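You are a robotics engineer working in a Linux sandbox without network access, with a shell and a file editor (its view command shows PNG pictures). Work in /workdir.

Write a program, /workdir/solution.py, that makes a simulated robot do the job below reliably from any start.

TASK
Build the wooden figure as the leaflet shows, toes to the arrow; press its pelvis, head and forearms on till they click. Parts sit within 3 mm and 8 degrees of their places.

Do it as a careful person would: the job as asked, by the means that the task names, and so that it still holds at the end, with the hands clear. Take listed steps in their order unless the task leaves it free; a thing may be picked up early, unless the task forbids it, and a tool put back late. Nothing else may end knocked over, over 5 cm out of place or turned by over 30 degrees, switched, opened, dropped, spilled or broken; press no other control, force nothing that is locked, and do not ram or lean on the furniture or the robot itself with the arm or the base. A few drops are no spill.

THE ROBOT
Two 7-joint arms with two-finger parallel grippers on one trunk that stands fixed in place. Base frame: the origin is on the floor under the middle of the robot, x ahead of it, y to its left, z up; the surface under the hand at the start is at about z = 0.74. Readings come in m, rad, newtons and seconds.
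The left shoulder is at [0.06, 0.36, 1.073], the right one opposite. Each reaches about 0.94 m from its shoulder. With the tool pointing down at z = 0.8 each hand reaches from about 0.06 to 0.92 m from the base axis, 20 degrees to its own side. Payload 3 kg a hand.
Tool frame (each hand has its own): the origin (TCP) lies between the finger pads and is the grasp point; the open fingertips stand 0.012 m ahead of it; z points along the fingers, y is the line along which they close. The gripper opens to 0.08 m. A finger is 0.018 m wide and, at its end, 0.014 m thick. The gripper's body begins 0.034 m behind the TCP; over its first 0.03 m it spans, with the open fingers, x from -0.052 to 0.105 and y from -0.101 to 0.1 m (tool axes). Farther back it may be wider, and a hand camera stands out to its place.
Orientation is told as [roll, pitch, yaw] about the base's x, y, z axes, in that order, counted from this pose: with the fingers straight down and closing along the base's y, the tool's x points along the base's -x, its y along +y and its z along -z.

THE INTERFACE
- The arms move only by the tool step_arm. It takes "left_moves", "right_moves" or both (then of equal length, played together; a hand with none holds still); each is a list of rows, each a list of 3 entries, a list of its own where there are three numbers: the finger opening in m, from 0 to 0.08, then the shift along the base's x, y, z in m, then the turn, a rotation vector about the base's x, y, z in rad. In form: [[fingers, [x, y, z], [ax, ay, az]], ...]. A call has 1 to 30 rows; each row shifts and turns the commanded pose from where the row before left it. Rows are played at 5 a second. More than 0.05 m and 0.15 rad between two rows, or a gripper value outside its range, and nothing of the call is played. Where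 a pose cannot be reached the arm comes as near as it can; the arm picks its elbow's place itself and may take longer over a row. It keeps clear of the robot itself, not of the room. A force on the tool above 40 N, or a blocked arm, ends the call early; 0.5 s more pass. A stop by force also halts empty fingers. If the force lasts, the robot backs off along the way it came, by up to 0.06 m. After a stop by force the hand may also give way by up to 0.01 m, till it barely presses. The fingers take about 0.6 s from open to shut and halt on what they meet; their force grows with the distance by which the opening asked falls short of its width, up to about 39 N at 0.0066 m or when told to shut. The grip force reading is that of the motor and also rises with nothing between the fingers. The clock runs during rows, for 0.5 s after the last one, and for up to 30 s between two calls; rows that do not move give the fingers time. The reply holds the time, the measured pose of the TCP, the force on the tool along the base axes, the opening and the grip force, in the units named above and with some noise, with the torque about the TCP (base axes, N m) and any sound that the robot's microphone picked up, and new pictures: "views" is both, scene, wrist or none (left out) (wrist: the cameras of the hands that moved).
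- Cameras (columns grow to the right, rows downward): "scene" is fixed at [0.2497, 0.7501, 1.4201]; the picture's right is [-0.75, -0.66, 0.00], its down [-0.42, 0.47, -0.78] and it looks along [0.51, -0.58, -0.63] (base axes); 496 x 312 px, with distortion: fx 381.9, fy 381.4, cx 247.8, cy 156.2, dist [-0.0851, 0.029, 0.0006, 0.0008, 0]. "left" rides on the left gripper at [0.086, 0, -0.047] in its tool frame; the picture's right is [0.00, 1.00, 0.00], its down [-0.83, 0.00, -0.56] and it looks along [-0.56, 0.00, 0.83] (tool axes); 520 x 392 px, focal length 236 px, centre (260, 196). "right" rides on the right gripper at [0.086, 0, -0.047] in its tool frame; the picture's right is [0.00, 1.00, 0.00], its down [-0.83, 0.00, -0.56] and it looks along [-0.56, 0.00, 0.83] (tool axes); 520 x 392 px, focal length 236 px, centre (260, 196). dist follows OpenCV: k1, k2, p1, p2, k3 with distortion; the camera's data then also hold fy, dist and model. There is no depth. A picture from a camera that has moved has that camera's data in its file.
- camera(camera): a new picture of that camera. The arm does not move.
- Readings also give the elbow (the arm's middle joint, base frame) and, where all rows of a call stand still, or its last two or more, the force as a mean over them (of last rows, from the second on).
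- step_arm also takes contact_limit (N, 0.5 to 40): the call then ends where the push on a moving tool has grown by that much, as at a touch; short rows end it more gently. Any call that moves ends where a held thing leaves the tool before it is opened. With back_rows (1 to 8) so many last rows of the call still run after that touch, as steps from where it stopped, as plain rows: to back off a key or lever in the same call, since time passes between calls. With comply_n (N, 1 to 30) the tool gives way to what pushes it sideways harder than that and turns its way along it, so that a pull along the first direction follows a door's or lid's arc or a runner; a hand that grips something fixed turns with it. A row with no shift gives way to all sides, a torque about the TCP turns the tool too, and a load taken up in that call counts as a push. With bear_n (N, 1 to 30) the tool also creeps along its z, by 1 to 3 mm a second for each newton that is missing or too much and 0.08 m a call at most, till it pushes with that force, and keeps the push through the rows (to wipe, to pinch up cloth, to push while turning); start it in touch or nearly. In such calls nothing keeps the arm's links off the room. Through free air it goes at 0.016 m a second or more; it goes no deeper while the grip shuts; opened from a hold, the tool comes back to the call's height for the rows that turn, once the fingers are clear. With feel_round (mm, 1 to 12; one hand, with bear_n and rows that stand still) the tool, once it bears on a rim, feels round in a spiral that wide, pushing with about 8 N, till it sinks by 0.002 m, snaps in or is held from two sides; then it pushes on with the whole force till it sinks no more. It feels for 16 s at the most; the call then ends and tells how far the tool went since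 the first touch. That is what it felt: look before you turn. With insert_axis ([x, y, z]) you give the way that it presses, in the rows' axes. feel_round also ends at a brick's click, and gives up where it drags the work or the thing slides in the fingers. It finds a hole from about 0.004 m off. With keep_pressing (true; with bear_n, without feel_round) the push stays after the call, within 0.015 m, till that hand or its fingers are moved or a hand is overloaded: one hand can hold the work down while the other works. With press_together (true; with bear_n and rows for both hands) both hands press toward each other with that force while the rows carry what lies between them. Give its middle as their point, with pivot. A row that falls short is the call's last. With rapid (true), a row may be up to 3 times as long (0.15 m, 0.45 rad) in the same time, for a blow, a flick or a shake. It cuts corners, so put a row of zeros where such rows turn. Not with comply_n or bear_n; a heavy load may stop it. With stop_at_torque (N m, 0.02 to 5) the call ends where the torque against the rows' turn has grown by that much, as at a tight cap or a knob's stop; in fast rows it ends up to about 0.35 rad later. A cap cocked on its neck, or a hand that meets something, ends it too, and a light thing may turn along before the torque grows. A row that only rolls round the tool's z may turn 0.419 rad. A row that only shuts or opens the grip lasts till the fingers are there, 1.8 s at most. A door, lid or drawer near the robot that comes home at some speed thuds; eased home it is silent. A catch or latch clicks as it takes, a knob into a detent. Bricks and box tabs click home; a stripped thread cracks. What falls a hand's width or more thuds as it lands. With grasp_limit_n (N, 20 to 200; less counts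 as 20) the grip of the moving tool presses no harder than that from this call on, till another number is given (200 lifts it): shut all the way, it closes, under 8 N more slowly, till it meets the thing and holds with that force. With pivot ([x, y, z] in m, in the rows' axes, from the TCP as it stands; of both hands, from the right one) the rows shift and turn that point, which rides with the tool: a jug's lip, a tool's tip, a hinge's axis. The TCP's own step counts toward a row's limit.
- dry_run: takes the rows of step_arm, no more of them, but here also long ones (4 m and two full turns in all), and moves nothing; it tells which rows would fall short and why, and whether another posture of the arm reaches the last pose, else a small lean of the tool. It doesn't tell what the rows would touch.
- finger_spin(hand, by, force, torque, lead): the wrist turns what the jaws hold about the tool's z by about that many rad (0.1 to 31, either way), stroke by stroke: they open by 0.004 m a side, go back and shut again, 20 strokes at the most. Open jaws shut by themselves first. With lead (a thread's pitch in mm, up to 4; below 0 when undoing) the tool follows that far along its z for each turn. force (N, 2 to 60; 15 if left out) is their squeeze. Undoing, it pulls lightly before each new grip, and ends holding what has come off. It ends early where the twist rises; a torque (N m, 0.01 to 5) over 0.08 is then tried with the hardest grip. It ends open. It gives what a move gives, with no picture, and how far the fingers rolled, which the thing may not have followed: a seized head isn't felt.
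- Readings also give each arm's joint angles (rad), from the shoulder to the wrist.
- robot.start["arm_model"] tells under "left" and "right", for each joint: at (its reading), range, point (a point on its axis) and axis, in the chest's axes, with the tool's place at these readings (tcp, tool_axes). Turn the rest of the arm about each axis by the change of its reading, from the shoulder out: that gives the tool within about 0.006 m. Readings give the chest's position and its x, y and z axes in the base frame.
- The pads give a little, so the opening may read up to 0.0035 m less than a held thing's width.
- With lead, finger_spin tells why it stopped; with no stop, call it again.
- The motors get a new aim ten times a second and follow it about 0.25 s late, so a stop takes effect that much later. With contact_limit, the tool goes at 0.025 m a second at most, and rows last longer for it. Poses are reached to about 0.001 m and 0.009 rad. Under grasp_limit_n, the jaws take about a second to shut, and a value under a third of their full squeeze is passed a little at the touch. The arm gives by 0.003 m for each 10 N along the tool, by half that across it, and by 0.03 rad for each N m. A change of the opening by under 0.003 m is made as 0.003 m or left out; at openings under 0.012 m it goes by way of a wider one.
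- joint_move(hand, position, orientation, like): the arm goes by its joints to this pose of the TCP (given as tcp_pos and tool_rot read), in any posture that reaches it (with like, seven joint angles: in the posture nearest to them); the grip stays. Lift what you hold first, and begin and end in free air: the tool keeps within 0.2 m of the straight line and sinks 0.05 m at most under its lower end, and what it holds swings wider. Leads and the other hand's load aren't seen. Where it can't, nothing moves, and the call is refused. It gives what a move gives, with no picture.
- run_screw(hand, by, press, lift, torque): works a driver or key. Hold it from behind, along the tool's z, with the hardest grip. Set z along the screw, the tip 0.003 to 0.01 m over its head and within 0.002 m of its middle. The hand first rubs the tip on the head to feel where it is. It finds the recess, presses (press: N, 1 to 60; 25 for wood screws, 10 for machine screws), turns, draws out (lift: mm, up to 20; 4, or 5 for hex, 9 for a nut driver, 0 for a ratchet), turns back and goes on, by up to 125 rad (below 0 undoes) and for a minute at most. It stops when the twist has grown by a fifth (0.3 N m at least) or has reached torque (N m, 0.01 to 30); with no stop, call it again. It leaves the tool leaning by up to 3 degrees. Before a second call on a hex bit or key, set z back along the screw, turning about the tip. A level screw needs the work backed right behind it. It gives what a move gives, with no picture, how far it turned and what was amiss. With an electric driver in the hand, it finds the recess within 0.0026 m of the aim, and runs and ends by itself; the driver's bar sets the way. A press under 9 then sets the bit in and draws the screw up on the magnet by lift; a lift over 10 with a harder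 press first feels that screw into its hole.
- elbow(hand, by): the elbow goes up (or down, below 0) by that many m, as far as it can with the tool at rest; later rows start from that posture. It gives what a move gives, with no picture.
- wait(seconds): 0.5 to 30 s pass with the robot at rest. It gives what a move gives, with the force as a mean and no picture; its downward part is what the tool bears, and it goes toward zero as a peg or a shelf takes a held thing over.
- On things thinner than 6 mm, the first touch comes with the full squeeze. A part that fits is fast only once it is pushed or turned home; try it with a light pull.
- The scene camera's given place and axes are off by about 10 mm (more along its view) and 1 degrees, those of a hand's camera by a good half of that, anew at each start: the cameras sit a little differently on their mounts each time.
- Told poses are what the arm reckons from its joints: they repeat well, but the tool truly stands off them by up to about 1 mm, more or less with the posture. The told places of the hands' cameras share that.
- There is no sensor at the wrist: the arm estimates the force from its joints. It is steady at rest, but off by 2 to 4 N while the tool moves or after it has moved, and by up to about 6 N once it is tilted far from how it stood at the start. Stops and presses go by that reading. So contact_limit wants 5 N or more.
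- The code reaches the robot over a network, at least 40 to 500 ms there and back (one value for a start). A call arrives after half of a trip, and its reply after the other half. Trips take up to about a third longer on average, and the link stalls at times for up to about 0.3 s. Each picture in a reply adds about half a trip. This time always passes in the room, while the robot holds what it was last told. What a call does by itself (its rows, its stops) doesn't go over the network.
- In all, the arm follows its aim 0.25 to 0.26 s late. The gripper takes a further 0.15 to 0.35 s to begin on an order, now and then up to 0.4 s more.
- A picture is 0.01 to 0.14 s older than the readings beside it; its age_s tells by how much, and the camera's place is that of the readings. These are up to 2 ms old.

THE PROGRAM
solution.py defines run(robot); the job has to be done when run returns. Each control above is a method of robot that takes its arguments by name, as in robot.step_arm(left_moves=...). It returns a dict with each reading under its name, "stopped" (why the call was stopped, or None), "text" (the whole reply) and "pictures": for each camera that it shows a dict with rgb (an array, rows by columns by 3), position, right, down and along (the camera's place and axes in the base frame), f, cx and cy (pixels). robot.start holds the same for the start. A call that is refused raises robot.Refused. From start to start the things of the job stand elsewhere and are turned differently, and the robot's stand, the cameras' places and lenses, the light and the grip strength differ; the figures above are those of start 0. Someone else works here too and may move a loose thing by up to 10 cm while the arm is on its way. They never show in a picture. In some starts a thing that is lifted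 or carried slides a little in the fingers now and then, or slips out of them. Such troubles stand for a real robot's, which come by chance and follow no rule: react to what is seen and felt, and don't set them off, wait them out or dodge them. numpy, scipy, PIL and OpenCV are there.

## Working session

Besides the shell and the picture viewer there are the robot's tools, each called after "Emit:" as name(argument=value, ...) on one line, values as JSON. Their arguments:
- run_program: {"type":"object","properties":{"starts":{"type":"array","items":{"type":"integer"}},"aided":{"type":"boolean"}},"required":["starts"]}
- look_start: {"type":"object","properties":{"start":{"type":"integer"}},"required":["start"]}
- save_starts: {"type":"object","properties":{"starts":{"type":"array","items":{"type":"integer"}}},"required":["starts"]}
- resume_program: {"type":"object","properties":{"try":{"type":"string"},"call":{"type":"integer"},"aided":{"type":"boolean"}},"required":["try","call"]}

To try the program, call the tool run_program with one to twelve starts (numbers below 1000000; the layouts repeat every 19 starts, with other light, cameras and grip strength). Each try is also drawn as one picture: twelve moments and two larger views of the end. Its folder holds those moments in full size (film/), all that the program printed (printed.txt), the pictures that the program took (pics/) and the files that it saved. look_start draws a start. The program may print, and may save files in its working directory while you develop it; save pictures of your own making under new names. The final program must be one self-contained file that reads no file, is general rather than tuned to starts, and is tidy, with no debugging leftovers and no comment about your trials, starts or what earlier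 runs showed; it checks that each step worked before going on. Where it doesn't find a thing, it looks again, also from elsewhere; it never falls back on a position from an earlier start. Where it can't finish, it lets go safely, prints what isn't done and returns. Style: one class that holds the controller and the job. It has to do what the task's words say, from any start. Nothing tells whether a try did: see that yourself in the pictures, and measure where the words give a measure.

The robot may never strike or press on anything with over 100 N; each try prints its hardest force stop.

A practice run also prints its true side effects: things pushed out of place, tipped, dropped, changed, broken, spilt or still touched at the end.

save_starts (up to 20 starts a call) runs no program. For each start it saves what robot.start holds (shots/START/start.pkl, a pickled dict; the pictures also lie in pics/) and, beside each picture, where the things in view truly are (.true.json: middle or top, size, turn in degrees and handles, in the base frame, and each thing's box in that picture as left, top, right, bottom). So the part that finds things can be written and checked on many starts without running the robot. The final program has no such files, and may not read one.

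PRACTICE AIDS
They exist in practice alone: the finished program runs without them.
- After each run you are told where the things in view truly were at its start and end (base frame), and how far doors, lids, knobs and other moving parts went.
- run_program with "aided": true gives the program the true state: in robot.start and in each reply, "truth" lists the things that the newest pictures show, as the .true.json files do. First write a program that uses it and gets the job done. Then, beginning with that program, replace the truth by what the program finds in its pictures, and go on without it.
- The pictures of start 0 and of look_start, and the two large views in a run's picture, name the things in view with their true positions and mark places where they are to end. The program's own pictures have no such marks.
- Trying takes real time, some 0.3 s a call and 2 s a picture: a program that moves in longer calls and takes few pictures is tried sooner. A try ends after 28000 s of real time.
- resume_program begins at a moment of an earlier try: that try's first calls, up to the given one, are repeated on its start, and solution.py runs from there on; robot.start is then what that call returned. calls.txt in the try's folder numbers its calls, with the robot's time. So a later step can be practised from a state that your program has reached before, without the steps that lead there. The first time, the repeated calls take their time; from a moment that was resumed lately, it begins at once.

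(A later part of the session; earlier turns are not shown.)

```bash
cd /workdir/dev; cat vision.py
```

```text
from motion import *
import cv2
from scipy.optimize import least_squares

FINGER = 6
TABLE_HUE = np.array([1.39, 1.0, 0.505])


def told_camera(picture):
    axes = np.column_stack([picture["right"], picture["down"], picture["along"]])
    return pose(picture["position"], Rotation.from_matrix(axes).as_matrix())


def nudged(T, change):
    """A pose shifted and turned in its own axes."""
    return T @ pose(change[:3], Rotation.from_rotvec(change[3:6]).as_matrix())


def project(view, points):
    """Pixel places and depths of points."""
    local = (points - view.T[:3, 3]) @ view.T[:3, :3]
    return local[..., :2] / np.maximum(local[..., 2:], 0.005) * view.f + view.centre, local[..., 2]


def rays_of(view, pixels):
    return np.column_stack([(pixels - view.centre) / view.f, np.ones(len(pixels))]) @ view.T[:3, :3].T


def on_level(view, pixels, z):
    rays = rays_of(view, pixels)
    return view.T[:3, 3] + rays * ((z - view.T[2, 3]) / rays[:, 2:])


def sample(image, pixels):
    pixels = pixels.astype(np.float32)
    return cv2.remap(image, pixels[..., 0], pixels[..., 1], cv2.INTER_LINEAR)


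def in_picture(view, pixels, border=2):
    return ((pixels > border) & (pixels < 2 * view.centre - border)).all(-1)


def colours(rgb):
    """Masks of the table's wood, the boards' blue and pale paper or wall."""
    red, green, blue = np.moveaxis(cv2.GaussianBlur(rgb.astype(np.float32), (0, 0), 1.2) + 1, 2, 0)
    table = (blue < 0.55 * red) & (green > 0.5 * red) & (green < 0.95 * red) & (red > 25)
    board = (red < 0.85 * blue) & (blue > 25)
    return table, board, ~table & ~board & (green > 55) & (blue > 0.7 * red)


def white_balance(rgb):
    """Gains for red, green and blue that give the table in a picture its usual hue."""
    table = cv2.blur(rgb.astype(np.float32), (3, 3))[colours(rgb)[0]] + 1
    if len(table) < 5000:
        return np.ones(3)
    gains = TABLE_HUE / np.median(table / table[:, 1:2], 0)
    return gains / gains.prod() ** (1 / 3)


def table_matches(views, search):
    """Pixel pairs of the same spots of table grain in pairs of views."""
    cell, half = 0.001, 18
    middle = np.median([on_level(view, view.centre[None], TABLE)[0] for view in views], 0)
    steps = np.arange(-300, 300) * cell
    grid = block(middle[0] + steps, middle[1] + steps, [TABLE]).reshape(600, 600, 3)
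    grains, masks, matches = [], [], []
    for view in views:
        pixels, depth = project(view, grid)
        grain = sample(np.log(view.rgb[..., :2].mean(2, dtype=np.float32) + 10), pixels)
        mask = sample(colours(view.rgb)[0].astype(np.uint8), pixels)
        mask *= (depth > 0) & (np.linalg.norm(grid - view.T[:3, 3], axis=2) < 0.52)
        grains.append((cv2.GaussianBlur(grain, (0, 0), 0.8) - cv2.GaussianBlur(grain, (0, 0), 4)) * cv2.erode(mask, np.ones((5, 5))))
        masks.append(mask.astype(np.float32))
    reach = half + search
    for i, j in itertools.combinations(range(len(views)), 2):
        shared, found = cv2.blur(masks[i] * masks[j], (2 * half + 1,) * 2) > 0.93, []
        for r, c in itertools.product(range(reach, 600 - reach, 30), repeat=2):
            if not shared[r, c]:
                continue
            score = cv2.matchTemplate(grains[j][r - reach:r + reach + 1, c - reach:c + reach + 1],
                                      grains[i][r - half:r + half + 1, c - half:c + half + 1], cv2.TM_CCOEFF_NORMED)
            _, best, _, (b, a) = cv2.minMaxLoc(score)
            if best < 0.5 or min(a, b) < 1 or max(a, b) >= 2 * search:
                continue
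            s = score[a - 1:a + 2, b - 1:b + 2]
            mixed = (s[2, 2] + s[0, 0] - s[0, 2] - s[2, 0]) / 4
            curve = [[s[0, 1] + s[2, 1] - 2 * best, mixed], [mixed, s[1, 0] + s[1, 2] - 2 * best]]
            if np.linalg.det(curve) > 1e-5:
                fine = np.linalg.solve(curve, [(s[0, 1] - s[2, 1]) / 2, (s[1, 0] - s[1, 2]) / 2])
                if abs(fine).max() <= 1:
                    found.append((grid[r, c], grid[r, c] + cell * np.append(fine + [a - search, b - search], 0)))
        if found:
            here, there = np.swapaxes(found, 0, 1)
            matches.append((views[i], project(views[i], here)[0], views[j], project(views[j], there)[0]))
    return matches


def calibrate(views):
    """The error of a hand camera's mount, from the table's grain in several views; and the misfit that is left."""
    error = np.zeros(7)

    def misfit(error):
        for view in views:
            view.T = nudged(view.told, error)
        level = TABLE + error[6]
        apart = [(on_level(a, here, level) - on_level(b, there, level))[:, :2].ravel() for a, here, b, there in matches]
        return 1000 * np.concatenate(apart + [np.full(30, 0.3 * error[6])])

    for search, scales in ((24, (5, 1.5, 0.5)), (6, (0.4,)), (3, (0.3,))):
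        matches = table_matches(views, search)
        for scale in scales:
            error = least_squares(misfit, error, loss="cauchy", f_scale=scale, x_scale=0.001).x
        left = misfit(error)[:-30]
    return error[:6], np.median(abs(left)) / 1000 if len(left) > 200 else np.inf


def finger_pieces(opening):
    """The fingers as they hide things from their own camera, a little enlarged."""
    pieces = []
    for side, w in itertools.product((1, -1), [opening * 500]):
        pad = block([-10.5, 10.5], [side * (w - 1), side * (w + 15)], [-10, 13])
        stem = np.vstack([block([-10.5, 10.5], [side * (w + 4), side * (w + 16)], [-8]),
                          block([-13, 13], [side * (w + 10), side * (w + 30)], [-36])])
        pieces += [convex(FINGER, pad), convex(FINGER, stem)]
    return pieces


def clear_mask(view):
    """Where the fingers and their load leave the picture free."""
    clear = np.ones(view.rgb.shape[:2], np.uint8)
    for pieces, T in view.hand:
        for piece in pieces:
            cv2.fillConvexPoly(clear, cv2.convexHull(project(view, apply(T, piece.corners))[0].astype(np.int32)), 0)
    return clear


def cast(view, pixels, bodies):
    """The material met first at each pixel, the number of its body and its depth; bodies are (pieces, pose)."""
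    rays, eye = rays_of(view, pixels), view.T[:3, 3]
    nearest, material, owner = np.full(len(rays), np.inf), np.zeros(len(rays), int), np.full(len(rays), -1)
    axis = unit(rays.mean(0))
    spread = np.arccos((unit(rays) @ axis).min().clip(-1, 1))
    for number, (pieces, T) in enumerate(bodies):
        for piece in pieces:
            to_centre = apply(T, piece.centre) - eye
            distance = np.linalg.norm(to_centre)
            if np.arccos(np.clip(to_centre @ axis / distance, -1, 1)) < spread + np.arcsin(min(piece.radius / distance, 1)):
                depth = pierce(piece, T, eye, rays)
                first = depth < nearest
                nearest[first], material[first], owner[first] = depth[first], piece.material, number
    return material, owner, nearest


def outline(view, pieces, T, others):
    """Points (in the body's frame) on the visible outlines of a body, with their normals in the picture and materials."""
    points, normals, materials = [], [], []
    for piece in pieces:
        pixels, depth = project(view, apply(T, piece.corners))
        if depth.min() < 0.012:
            continue
        order = cv2.convexHull(pixels.astype(np.float32), returnPoints=False)[:, 0]
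        order = np.append(order, order[0])
        edges = np.diff(pixels[order], axis=0)
        run = np.append(0, np.cumsum(np.linalg.norm(edges, axis=1)))
        count = int(np.clip(run[-1] / (1.5 if piece.material == HOLE else 3), 8, 120))
        places = (np.arange(count) + 0.5) * run[-1] / count
        which = np.searchsorted(run, places) - 1
        share = ((places - run[which]) / (run[which + 1] - run[which]))[:, None]
        points.append(piece.corners[order[which]] * (1 - share) + piece.corners[order[which + 1]] * share)
        normals.append(unit(edges[which, ::-1] * [1, -1]))
        materials.append(np.full(count, piece.material))
    if not points:
        return np.zeros((0, 3)), np.zeros((0, 2)), np.zeros(0, int)
    points, normals, materials = np.vstack(points), np.vstack(normals), np.concatenate(materials)
    pixels = project(view, apply(T, points))[0]
    met, owner, _ = cast(view, np.vstack([pixels - 0.4 * normals, pixels + 1.5 * normals]),
                      [(pieces, T)] + view.hand + others)
    inside, outside = met.reshape(2, -1)
    keep = (inside == materials) & (owner[:len(points)] == 0) & (outside != materials) & (outside != FINGER)
    keep &= in_picture(view, pixels) & ~((materials == WOOD) & (outside == HOLE))
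    return points[keep], normals[keep], materials[keep]


def find_edges(view, pixels, normals, materials, reach):
    """How far along each normal its material ends in the picture, and how clearly."""
    offsets = np.arange(-np.ceil(reach) - 2, np.ceil(reach) + 2.1, 0.5)
    lines = pixels[:, None] + offsets[:, None] * normals[:, None]
    profile = np.zeros(lines.shape[:2], np.float32)
    for material in np.unique(materials):
        chosen = materials == material
        profile[chosen] = sample(view.maps[material], lines[chosen]) / 255
    fall, places = np.maximum(-np.diff(profile), 0), offsets[1:] - 0.25
    smooth = cv2.blur(fall, (5, 1))
    peak = places[(smooth * np.exp(-(places / reach) ** 2)).argmax(1)]
    fall = fall * (abs(places - peak[:, None]) < 2.1)
    clarity = fall.sum(1)
    return (fall * places).sum(1) / (clarity + 1e-6), clarity * (clarity > 0.2)


def fit(kind, T, views, others, slack, turn_slack, axes=np.eye(3), search=0.005, riding=False, near=None):
    """Move a body from pose T till its outlines lie on those in the views.

    slack and turn_slack tell how far it may be off along and about the given axes. A riding body's pose is told
    in the tool's frame. With near, only the outline round that point of the body counts. Gives the pose, the share
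    of the outline that was found, and the outline's length.
    """
    pieces, start = SHAPES[kind].pieces, T
    middle = pieces[0].centre
    spread = np.concatenate([np.broadcast_to(slack, 3), np.broadcast_to(turn_slack, 3)])
    both = np.kron(np.eye(2), axes)
    prior = both @ np.diag(spread ** -2.0) @ both.T
    share = count = 0
    for width in (search, search, max(0.5 * search, 0.0015), 0.0015, 0.001):
        seen = []
        for view in views:
            carrier = view.tool if riding else np.eye(4)
            points, normals, materials = outline(view, pieces, carrier @ T, others)
            if near is not None:
                close = np.linalg.norm(points - near, axis=1) < 0.045
                points, normals, materials = points[close], normals[close], materials[close]
            if len(points):
                pixels, depth = project(view, apply(carrier @ T, points))
                reach = np.clip(width * view.f / depth.mean(), 2.0, 25.0)
                offset, clarity = find_edges(view, pixels, normals, materials, reach)
                seen.append((view, carrier, points, normals, (pixels * normals).sum(1) + offset, clarity, reach))
        if not seen:
            return T, 0.0, 0
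        for _ in range(3):
            centre = apply(T, middle)
            moved = np.concatenate([centre - apply(start, middle), gap(start, T)[1]])
            H, g, found = prior.copy(), -prior @ moved, []
            for view, carrier, points, normals, edge, clarity, reach in seen:
                placed = apply(T, points)
                pixels, depth = project(view, apply(carrier, placed))
                slope = np.column_stack([normals * view.f, -((pixels - view.centre) * normals).sum(1)]) / depth[:, None]
                slope = slope @ view.T[:3, :3].T @ carrier[:3, :3]
                J = np.hstack([slope, np.cross(placed - centre, slope)])
                error = edge - (pixels * normals).sum(1)
                weight = clarity ** 2 / (1 + (error / (0.45 * reach)) ** 2) / 1.2 ** 2
                H, g = H + J.T @ (J * weight[:, None]), g + J.T @ (weight * error)
                found.append((clarity > 0) & (abs(error) < 1.0 + 0.0005 * view.f / depth))
            change = np.linalg.solve(H, g)
            T = pose(centre + change[:3]) @ turn(change[3:], 1) @ pose(-centre) @ T
        found = np.concatenate(found)
        share, count = found.mean(), len(found)
    return T, share, count
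```

```bash
cd /workdir/dev; cat find.py; cat harness.py
```

```text
from vision import *
from scipy import ndimage
from scipy.optimize import linear_sum_assignment

UPWARD = {"foot": (Z, -Z, X, -X), "shin": (Z, -Z, Y), "knee": (Z, Y, Y + Z), "thigh": (Z, -Z, Y), "pelvis": (Z, Y),
          "waist": (Z, Y, Y + Z), "chest": (Z, -Z, Y), "neck": (Z, Y), "head": (Z, Y), "upper arm": (Z, Y),
          "forearm": (Z, Y, X)}


def share_seen(views, masks, points, reach=0.6):
    """For a grid of points, the mean of the views' masks (0 to 255) where they show them, and how many do."""
    total, count = np.zeros((2,) + points.shape[:2], np.float32)
    for view, mask in zip(views, masks):
        pixels, depth = project(view, points)
        seen = sample(view.clear, pixels) * (depth > 0.02) * (depth < reach)
        total += seen * sample(mask, pixels).astype(np.float32) / 255
        count += seen
    return total / np.maximum(count, 1), count


def level_grid(xs, ys, z):
    return block(xs, ys, [z]).reshape(len(xs), len(ys), 3)


def regions(mask, grid, least):
    """Corner points, on the grid, of the mask's regions of more than so many cells; the largest first."""
    mask = cv2.morphologyEx(mask.astype(np.uint8), cv2.MORPH_OPEN, np.ones((7, 7)))
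    contours = sorted(cv2.findContours(mask, cv2.RETR_EXTERNAL, cv2.CHAIN_APPROX_SIMPLE)[0], key=cv2.contourArea)[::-1]
    return [grid[c[:, 0, 1], c[:, 0, 0], :2].astype(np.float32) for c in contours if cv2.contourArea(c) > least]


def find_scenery(views):
    """The table's edges, the peg boards (pose and half sizes) and points on the leaflet's easel."""
    xs, ys = np.arange(0.2, 1.35, 0.002), np.arange(-0.85, 0.7, 0.002)
    grid = level_grid(xs, ys, (TABLE + BOARD) / 2)
    masks = np.array([np.array(colours(view.rgb)) & (view.maps[WOOD] < 100) for view in views], np.uint8) * 255
    table, board, paper = [share_seen(views, masks[:, k], grid, 0.9)[0] > 0.6 for k in range(3)]
    across, along = xs[table[:, abs(ys) < 0.45].mean(1) > 0.25], ys[table.mean(0) > 0.15]
    front, back, right = across.min(), across.max(), along.min()
    inside = (grid[..., 0] > front) & (grid[..., 0] < back) & (grid[..., 1] > right)
    boards = []
    for region in regions(board & inside, grid, 3000):
        middle, size, angle = cv2.minAreaRect(region)
        boards.append((pose([*middle, BOARD]) @ turn(Z, np.radians(angle)), np.array(size) / 2 + 0.003))
    easel = [np.zeros((0, 3))]
    for region in regions(paper & inside, grid, 8000)[:1]:
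        corners = cv2.approxPolyDP(cv2.convexHull(region), 0.008, True)[:, 0]
        edges = np.roll(corners, -1, 0) - corners
        lower = edges[:, 1].argmin()
        T = frame([*corners[lower], TABLE], Z, [*edges[lower], 0])
        points = block(np.arange(-0.01, np.linalg.norm(edges[lower]) + 0.015, 0.008), np.arange(0, 0.24, 0.008), np.arange(0, 0.26, 0.008))
        top = np.minimum(2.0 * points[:, 1] + 0.008, 0.25)
        shell = (points[:, 2] > top - 0.016) | (points[:, 0] == points[0, 0]) | (points[:, 0] == points[-1, 0])
        easel.append(apply(T, points[shell & (points[:, 2] <= top)]))
    return (front, back, right), boards, np.vstack(easel)


def find_pegs(views, boards):
    """Places on the boards where something small stands out in all views."""
    marks, pegs = [], []
    for view in views:
        light = (45 * np.log(cv2.GaussianBlur(view.rgb[..., 2].astype(np.float32), (0, 0), 0.6) + 10)).astype(np.uint8)
        marks.append(cv2.multiply(cv2.absdiff(light, cv2.medianBlur(light, 11)), 20))
    for T, half in boards:
        grid = apply(T, level_grid(*[np.arange(0.01 - h, h - 0.01, 0.001) for h in half], 0.002))
        mark = cv2.GaussianBlur(share_seen(views, marks, grid, 0.45)[0], (0, 0), 1)
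        pegs += list(grid[(mark > 0.33) & (mark == ndimage.maximum_filter(mark, 21))])
    return pegs


def nearest_views(views, point, count):
    """The views that show a point best, from ways that differ."""
    seen = []
    for view in views:
        pixels, depth = project(view, point + 0.015 * np.vstack([X, -X, Y, -Y]))
        if depth.min() > 0.03 and in_picture(view, pixels).all() and sample(view.clear, pixels[None]).all():
            seen.append(view)
    lines = np.array([view.T[:3, 3] - point for view in seen]).reshape(-1, 3)
    cost, chosen = np.linalg.norm(lines, axis=1), []
    for _ in range(min(count, len(seen))):
        chosen.append(seen[cost.argmin()])
        best = cost.argmin()
        cost = cost * (1 + 0.5 * np.exp(-(np.linalg.norm(unit(lines) - unit(lines[best]), axis=1) / 0.3) ** 2))
        cost[best] = np.inf
    return chosen


def judge(views, middle, radius, step, others):
    """A function that tells how much more of the views (in square mm each) a body near the middle would explain."""
    samples = []
    for view in views:
        centre, depth = project(view, middle)
        steps = np.arange(-radius, radius, step) * view.f / depth
        pixels = block(centre[0] + steps, centre[1] + steps, [0])[:, :2] + 0.3 * np.outer(np.tile(steps, len(steps)), [0.1, 0])
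        pixels = pixels[in_picture(view, pixels)]
        if len(pixels):
            belief = np.array([sample(layer, pixels[None])[0] for layer in view.maps]) / 255
            belief = np.vstack([belief, np.full(len(pixels), 0.5)])
            material, _, depth = cast(view, pixels, others + view.hand)
            samples.append((view.T[:3, 3], rays_of(view, pixels), belief, material, depth))

    def gain(kind, T):
        total = 0.0
        for eye, rays, belief, before, nearest in samples:
            after = before
            for piece in SHAPES[kind].pieces:
                depth = pierce(piece, T, eye, rays)
                after, nearest = np.where(depth < nearest, piece.material, after), np.minimum(depth, nearest)
            changed = np.nonzero(after != before)[0]
            total += (belief[after[changed], changed] - belief[before[changed], changed]).sum()
            total += (2 * belief[HOLE, after == HOLE] - 1).sum()
        return total * (1000 * step) ** 2 / max(len(samples), 1)

    return gain


def resting(kind, upward, heading, place):
    """The pose in which a part rests at a place with the given way of its own pointing up."""
    R = turn(Z, heading) @ inv(frame([0, 0, 0], upward, -Y if abs(unit(upward)[2]) > 0.9 else Z))
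    middle = apply(R, SHAPES[kind].middle)
    return shifted(R, place - [middle[0], middle[1], apply(R, SHAPES[kind].skin)[:, 2].min()])


def guesses(kind, place, heading, headings=4):
    """Poses in which a part may rest at a place, where the wood that was seen stretches along heading."""
    for upward in UPWARD[kind]:
        on_end = abs(unit(upward)[2]) > 0.9
        count = 1 if on_end and kind not in ("foot", "chest", "pelvis", "forearm") else 8 if kind in ("knee", "waist", "neck") else headings
        for k in range(count):
            yield resting(kind, upward, heading + 2 * np.pi * k / count, place)


def identify(views, cloud, kinds, level, others, expected=()):
    """For a cloud of wooden points, each kind's best pose there and how well it explains the views."""
    middle = cloud.mean(0)
    views = nearest_views(views, middle, 4) or views
    others = [(pieces, T) for pieces, T in others if np.linalg.norm(T[:2, 3] - middle[:2]) < 0.2]
    radius = np.linalg.norm(cloud - middle, axis=1).max() + 0.015
    rough, fine = judge(views, middle, radius, radius / 20, others), judge(views, middle, radius, radius / 40, others)
    tree = cKDTree(cloud[:, :2])
    thickest = cloud[max(tree.query_ball_point(cloud[:, :2], 0.018), key=len)]
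    trials = [(rough(kind, T), kind, T) for kind, T in expected]
    for points in [cloud, thickest] if np.linalg.norm((thickest.mean(0) - middle)[:2]) > 0.005 else [cloud]:
        stretch = np.linalg.eigh(np.cov(points[:, :2].T))[1][:, 1]
        place = np.append(points.mean(0)[:2], level(points.mean(0)))
        trials += [(rough(kind, T), kind, T) for kind in kinds for T in guesses(kind, place, np.arctan2(stretch[1], stretch[0]))]
    trials.sort(key=lambda trial: -trial[0])
    found, tried = {}, []
    for score, kind, T in trials:
        way = (kind, round(T[2, 2]))
        if score > 0.55 * trials[0][0] > 0 and tried.count(way) < 2 and len(tried) < 12:
            tried.append(way)
            T, share, _ = fit(kind, T, views, others, *leeway(T), search=0.006)
            if 0.95 < abs(T[2, 2]) < 0.9999:
                T = frame(T[:3, 3], Z * T[2, 2], T[:3, 0])
                T, share, _ = fit(kind, T, views, others, *leeway(T), search=0.003)
            score = fine(kind, T) * (0.75 + 0.25 * share) * (1.03 if T[2, 2] > 0.99 else 1.0)
            found[kind] = max(found.get(kind, (-np.inf, T)), (score, T), key=lambda result: result[0])
    return found


def leeway(T):
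    """How far a resting part's guessed pose may be off: little in height and tilt where it stands on end."""
    return ([0.004, 0.004, 0.001], [0.003, 0.003, 0.4]) if abs(T[2, 2]) > 0.995 else ([0.004, 0.004, 0.003], 0.25)


def wooden_clouds(views, level, low, high, bodies):
    """Clouds of points in a stretch of the table that look wooden in all views and belong to no known body."""
    xs, ys, zs = np.arange(low[0], high[0], 0.004), np.arange(low[1], high[1], 0.004), TABLE + np.arange(0.005, 0.08, 0.006)
    points = block(xs, ys, zs).reshape(len(xs), -1, 3)
    share, count = share_seen(views, [view.maps[WOOD] for view in views], points, 0.55)
    solid = (share > 0.72) & (count >= 2)
    free = points[solid][:, 2] > level(points[solid])
    for pieces, T in bodies:
        for piece in pieces:
            free &= (apply(inv(T), points[solid]) @ piece.faces[:, :3].T + piece.faces[:, 3]).max(1) > 0.005
    solid[solid] = free
    labels, count = ndimage.label(solid.reshape(len(xs), len(ys), -1))
    labels, points = labels[labels > 0], points[solid]
    return [cloud for cloud in (points[labels == k + 1] for k in range(count)) if len(cloud) >= 10 and cloud[:, 2].min() < TABLE + 0.04]


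def find_parts(views, kinds, level, low, high, bodies):
    """The loose parts, out of the given kinds, that the views show in a stretch of the table: (kind, pose) pairs."""
    kinds, found = list(kinds), []
    while kinds:
        known = bodies + [(SHAPES[kind].pieces, T) for kind, T in found]
        results = [identify(views, cloud, set(kinds), level, known) for cloud in wooden_clouds(views, level, low, high, known)]
        scores = np.array([[max(result.get(kind, (0,))[0], 0) for kind in kinds] for result in results]).reshape(-1, len(kinds))
        new = [(kinds[k], results[n][kinds[k]][1]) for n, k in zip(*linear_sum_assignment(-scores))
               if scores[n, k] > 0.35e6 * SHAPES[kinds[k]].volume ** (2 / 3)]
        if not new:
            break
        for kind, _ in new:
            kinds.remove(kind)
        found += new
    return found


def find_base(views, riders):
    """The pose of the figure's base, or None; riders are the bodies on it, with poses in its frame."""
    grid = level_grid(np.arange(0.25, 1.05, 0.004), np.arange(-0.65, 0.65, 0.004), TABLE + 0.022)
    share, count = share_seen(views, [cv2.add(view.maps[DISC], view.maps[PRINT]) for view in views], grid)
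    disc = cv2.getStructuringElement(cv2.MORPH_ELLIPSE, (35, 35)).astype(np.float32)
    match = cv2.filter2D(share * (count > 0), -1, disc / disc.sum())
    if match.max() < 0.5:
        return None
    middle = grid[np.unravel_index(match.argmax(), match.shape)]
    views = nearest_views(views, middle, 4)
    gain = judge(views, middle, 0.06, 0.003, [])
    T = max((pose([*middle[:2], TABLE]) @ turn(Z, yaw) for yaw in np.arange(0, 2 * np.pi, np.pi / 12)), key=lambda T: gain("base", T))

    def fitted(T, *leeway):
        return fit("base", T, views, [(pieces, T @ at) for pieces, at in riders], *leeway, search=0.008)

    T, share, _ = fitted(T, [0.005, 0.005, 0.001], [0.003, 0.003, 0.2])
    if share < 0.7:
        for way in np.radians(np.arange(0, 360, 45)):
            leaning = pose(T[:3, 3] + 0.008 * Z) @ turn(turn(Z, way)[:3, 0], 0.18) @ pose(rotation=T[:3, :3])
            leaning, found, _ = fitted(fitted(leaning, 0.01, 0.15)[0], 0.01, 0.15)
            if found > max(share, 0.55):
                T, share = leaning, found
    return T if share > 0.4 else None
"""dev wrapper: logs everything, saves views and per-step states"""
import re, sys, os, time, pickle, traceback, builtins
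import job, sight, find, motion
from job import *
np.set_printoptions(precision=1,suppress=True,linewidth=200)
NAMES={'figure base':'base','figure foot':'foot','figure shin':'shin','knee ball':'knee','figure thigh':'thigh','waist ball':'waist','figure chest':'chest','figure neck':'neck','upper arm':'upper arm','figure pelvis':'pelvis','figure head':'head','figure forearm':'forearm'}
def log(*a):
    with open('out.txt','a') as f: builtins.print(*a,file=f)
def job_print(t):
    if not t.startswith('Mishap'): builtins.print(t[:200])
    elif not isinstance(sys.exc_info()[1],Stuck): log('!! Error',traceback.format_exc()[-700:])
job.print=job_print
mm=lambda v:np.asarray(v)*1000
def stuck_init(self,*a): Exception.__init__(self,*a); log('!! STUCK',*a,'@',traceback.extract_stack()[-2].name)
Stuck.__init__=stuck_init
_fit=sight.fit; LAST={'fit':(0,0,0)}
def fit_spy(*a,**k): r=_fit(*a,**k); LAST['fit']=r; return r
sight.fit=job.fit=fit_spy
def sh(): return f'sh{LAST["fit"][1]:.2f}/{LAST["fit"][2]}'
class Dev(Job):
    tries=8
    def __init__(s,robot,saved=None):
        if saved: s.__dict__.update(saved); s.robot=robot; s.state.update(robot.start); s.patch()
        else: super().__init__(robot); s.n=0
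        s.nv=0; s.vf=open('views.pkl','wb'); s.t0=time.time()
    def patch(s):
        for k,v in vars(Job(SimpleNamespace(start=s.state))).items(): s.__dict__.setdefault(k,v)
        for k,t in figure_seats().items():
            if k!='base': s.seats[k].at,s.seats[k].pin,s.seats[k].spins=t.at,t.pin,t.spins; s.seats[k].__dict__.setdefault('threaded',False)
    first=0
    def steps(s):
        s.list=super().steps()[s.first:int(open('/workdir/dev/last.txt').read())+1 if os.path.exists('/workdir/dev/last.txt') else None]; s.step=s.first-1; return s.list
    def persist(s,step,*a,**k):
        if step==s.park: return super().persist(step,*a,**k)
        s.step+=1; log(f'== step {s.step} {s.list[s.step-s.first][0]} c{s.n} t{s.state["time"]:.1f} real{time.time()-s.t0:.0f}')
        d={k:v for k,v in s.__dict__.items() if k not in('robot','vf','list')}; d['state']={k:v for k,v in s.state.items() if k!='pictures'}
        pickle.dump(d,open(f'state{s.step}.pkl','wb'))
        return super().persist(step,*a,tries=min(s.tries,k['tries']))
    def call(s,control,**a):
        try: r=super().call(control,**a)
        except s.robot.Refused as e: log('   refused',control,str(e)[:260],'from',np.round(s.joints(a['hand']),2).tolist() if 'hand' in a else '','like',np.round(a.get('like',0),2).tolist()); raise
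        s.n+=1
        with open('joints.pkl','ab') as f: pickle.dump(dict(n=s.n,control=control,args=a,text=r['text'],time=r['time'],q={h:s.joints(h) for h in HANDS},tool={h:s.tool(h) for h in HANDS}),f)
        ex=[l for l in r['text'].split('\n') if not l.startswith(('left_','right_','time','chest','stop')) and 'joints allow' not in l and 'hardest press' not in l]
        hs=[h for h in HANDS if h+'_moves' in a or a.get('hand')==h]
        if r['stopped'] or ex or a.get('contact_limit',0)>10:
            log(f"   c{s.n} {control} lim={a.get('contact_limit')}",re.sub(r'stopped in |the force on the tool|\(\w+ hand\)','',str(r['stopped']))[:70],ex,*[f"{h[0]} F{np.array(r[h+'_contact_force'])} p{mm(r[h+'_tcp_pos'])}" for h in hs])
        return r
    def look(s,hand,*g,**k):
        s.state.pop('pictures',None)
        try: return super().look(hand,*g,**k)
        finally:
            p=s.state.get('pictures',{}).get(hand)
            if p is not None:
                part=s.held[hand]; pickle.dump(dict(png=cv2.imencode('.png',p['rgb'])[1],told=told_camera(p),err=s.mount_error[hand],gain=s.gains[hand],f=p['f'],centre=np.array([p['cx'],p['cy']])-0.5,tool=s.tool(hand),width=s.width(hand),side=hand,call=s.n,step=getattr(s,'step',-1),
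                    held=(part.kind,part.grip) if part else None,held_number=part.number if part else None,numbers=[q.number for q in s.standing()],mounted=[q.mounted for q in s.standing()],
                    tools={h:(s.tool(h),s.width(h),(s.held[h].kind,s.held[h].grip) if s.held[h] else None) for h in HANDS},
                    bodies=[(q.kind,q.T) for q in s.standing()],boards=s.boards,truth=s.state.get('truth')),s.vf); s.vf.flush(); s.nv+=1
    def terr(s,part,T=None):
        T=part.T if T is None else T
        if T is None: return ''
        c=np.vstack([p.corners for p in SHAPES[part.kind].pieces]); c=apply(T,(c.min(0)+c.max(0))/2)
        ts=[t for t in s.state.get('truth') or [] if NAMES.get(t['name'])==part.kind]
        if not ts: return ''
        t=min(ts,key=lambda t:np.linalg.norm(c-t['centre'])); return f"err{mm(c-t['centre'])} tilt{np.degrees(np.arccos(T[2,2].clip(-1,1))):.0f}/{t['tilt']} yaw{np.degrees(np.arctan2(T[1,0],T[0,0])):.0f}/{t['yaw']:.0f}"
    def measure_grip(s,hand,view,settling):
        p=s.held[hand]; g=p.grip
        try: super().measure_grip(hand,view,settling)
        finally:
            m=SHAPES[p.kind].middle; d=mm(apply(p.grip,m)-apply(g,m)); a=np.degrees(gap(g,p.grip)[1])
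            if abs(d).max()>0.5 or abs(a).max()>1 or LAST['fit'][1]<0.7: log(f'   v{s.nv} grip {p.kind} d{d} a{a}',sh(),s.terr(p,view.tool@p.grip))
    def measure_mounted(s,p,views,tip=None):
        g=p.T
        try: super().measure_mounted(p,views,tip)
        finally: log(f'   v{s.nv-1} carrier {p.kind} d{mm(p.T[:3,3]-g[:3,3])} a{np.degrees(gap(g,p.T)[1])}',sh(),s.terr(p))
    def recognise(s,p,views):
        g=p.T; super().recognise(p,views); m=SHAPES[p.kind].middle; log(f'   v{s.nv-1} see {p.kind} d{mm(apply(p.T,m)-apply(g,m))}',sh(),s.terr(p))
    def sits(s,p,views,least):
        r=super().sits(p,views,least); log(f'   v{s.nv-1} sits {p.kind} {r} d{mm(gap(p.T,LAST["fit"][0])[0])}',sh(),s.terr(p)); return r
    def take_stock(s,views):
        super().take_stock(views); log(f'v{s.nv} stock missing',[p.kind for p in s.parts if p.T is None],'lying',[p.kind for p in s.standing() if p.T[2,2]<0.95 and not p.mounted])
    def explore(s):
        super().explore(); log('scene',np.round([s.front,s.back,s.end],2).tolist(),len(s.boards),*[mm(e) for e in s.mount_error.values()])
        pickle.dump({'T':[p.T for p in s.parts]}|{k:getattr(s,k) for k in ('boards','fixtures','front','back','end')}|{'start':{k:v for k,v in s.robot.start.items() if k not in('pictures','truth')}},open('scene.pkl','wb'))
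    def grip(s,plan):
        g=plan.grasp; log(f'c{s.n} grip {plan.part.kind} {plan.hand} at{mm(plan.part.T[:3,3])} tilt{np.degrees(np.arccos(-g.tool[2,2].clip(-1,1))):.0f} w{mm(g.width):.0f}+{mm(g.opening-g.width):.0f} cost{plan.cost:.1f}'); super().grip(plan)
    def put_down(s,hand,goals):
        p=s.held[hand]; super().put_down(hand,goals); log(f'   put {p.kind} at{mm(p.T[:3,3])} z{p.T[2,2]:.2f}',sh())
    def over_seat(s,hand,seat):
        r=super().over_seat(hand,seat); log(f'   v{s.nv-1} c{s.n} over seat {mm(r)} pin{mm(seat.pin):.0f} F{np.array(s.state[hand+"_contact_force"])}'); return r
    def foot_angle(s,seat):
        a=super().foot_angle(seat); log(f'   v{s.nv-1} foot angle {np.degrees(a):.1f}',sh(),s.terr(seat.part)); return a
    def nudge(s,seat,a,b): log(f'   nudge {np.degrees(a):.1f} -> {np.degrees(b):.1f}'); super().nudge(seat,a,b)
def run(robot,cls=Dev):
    first,saved=0,None
    if os.path.exists('/workdir/dev/resume.txt'):
        r,first=open('/workdir/dev/resume.txt').read().split(); first=int(first); saved=pickle.load(open(f'/workdir/runs/{r}/state{first}.pkl','rb'))
    d=cls(robot,saved)
    d.first=first
    try: d.build(); builtins.print('done',d.n,d.nv,d.state['time'])
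    except Exception as e: log(traceback.format_exc()[-900:]); builtins.print('failed',repr(e))
```

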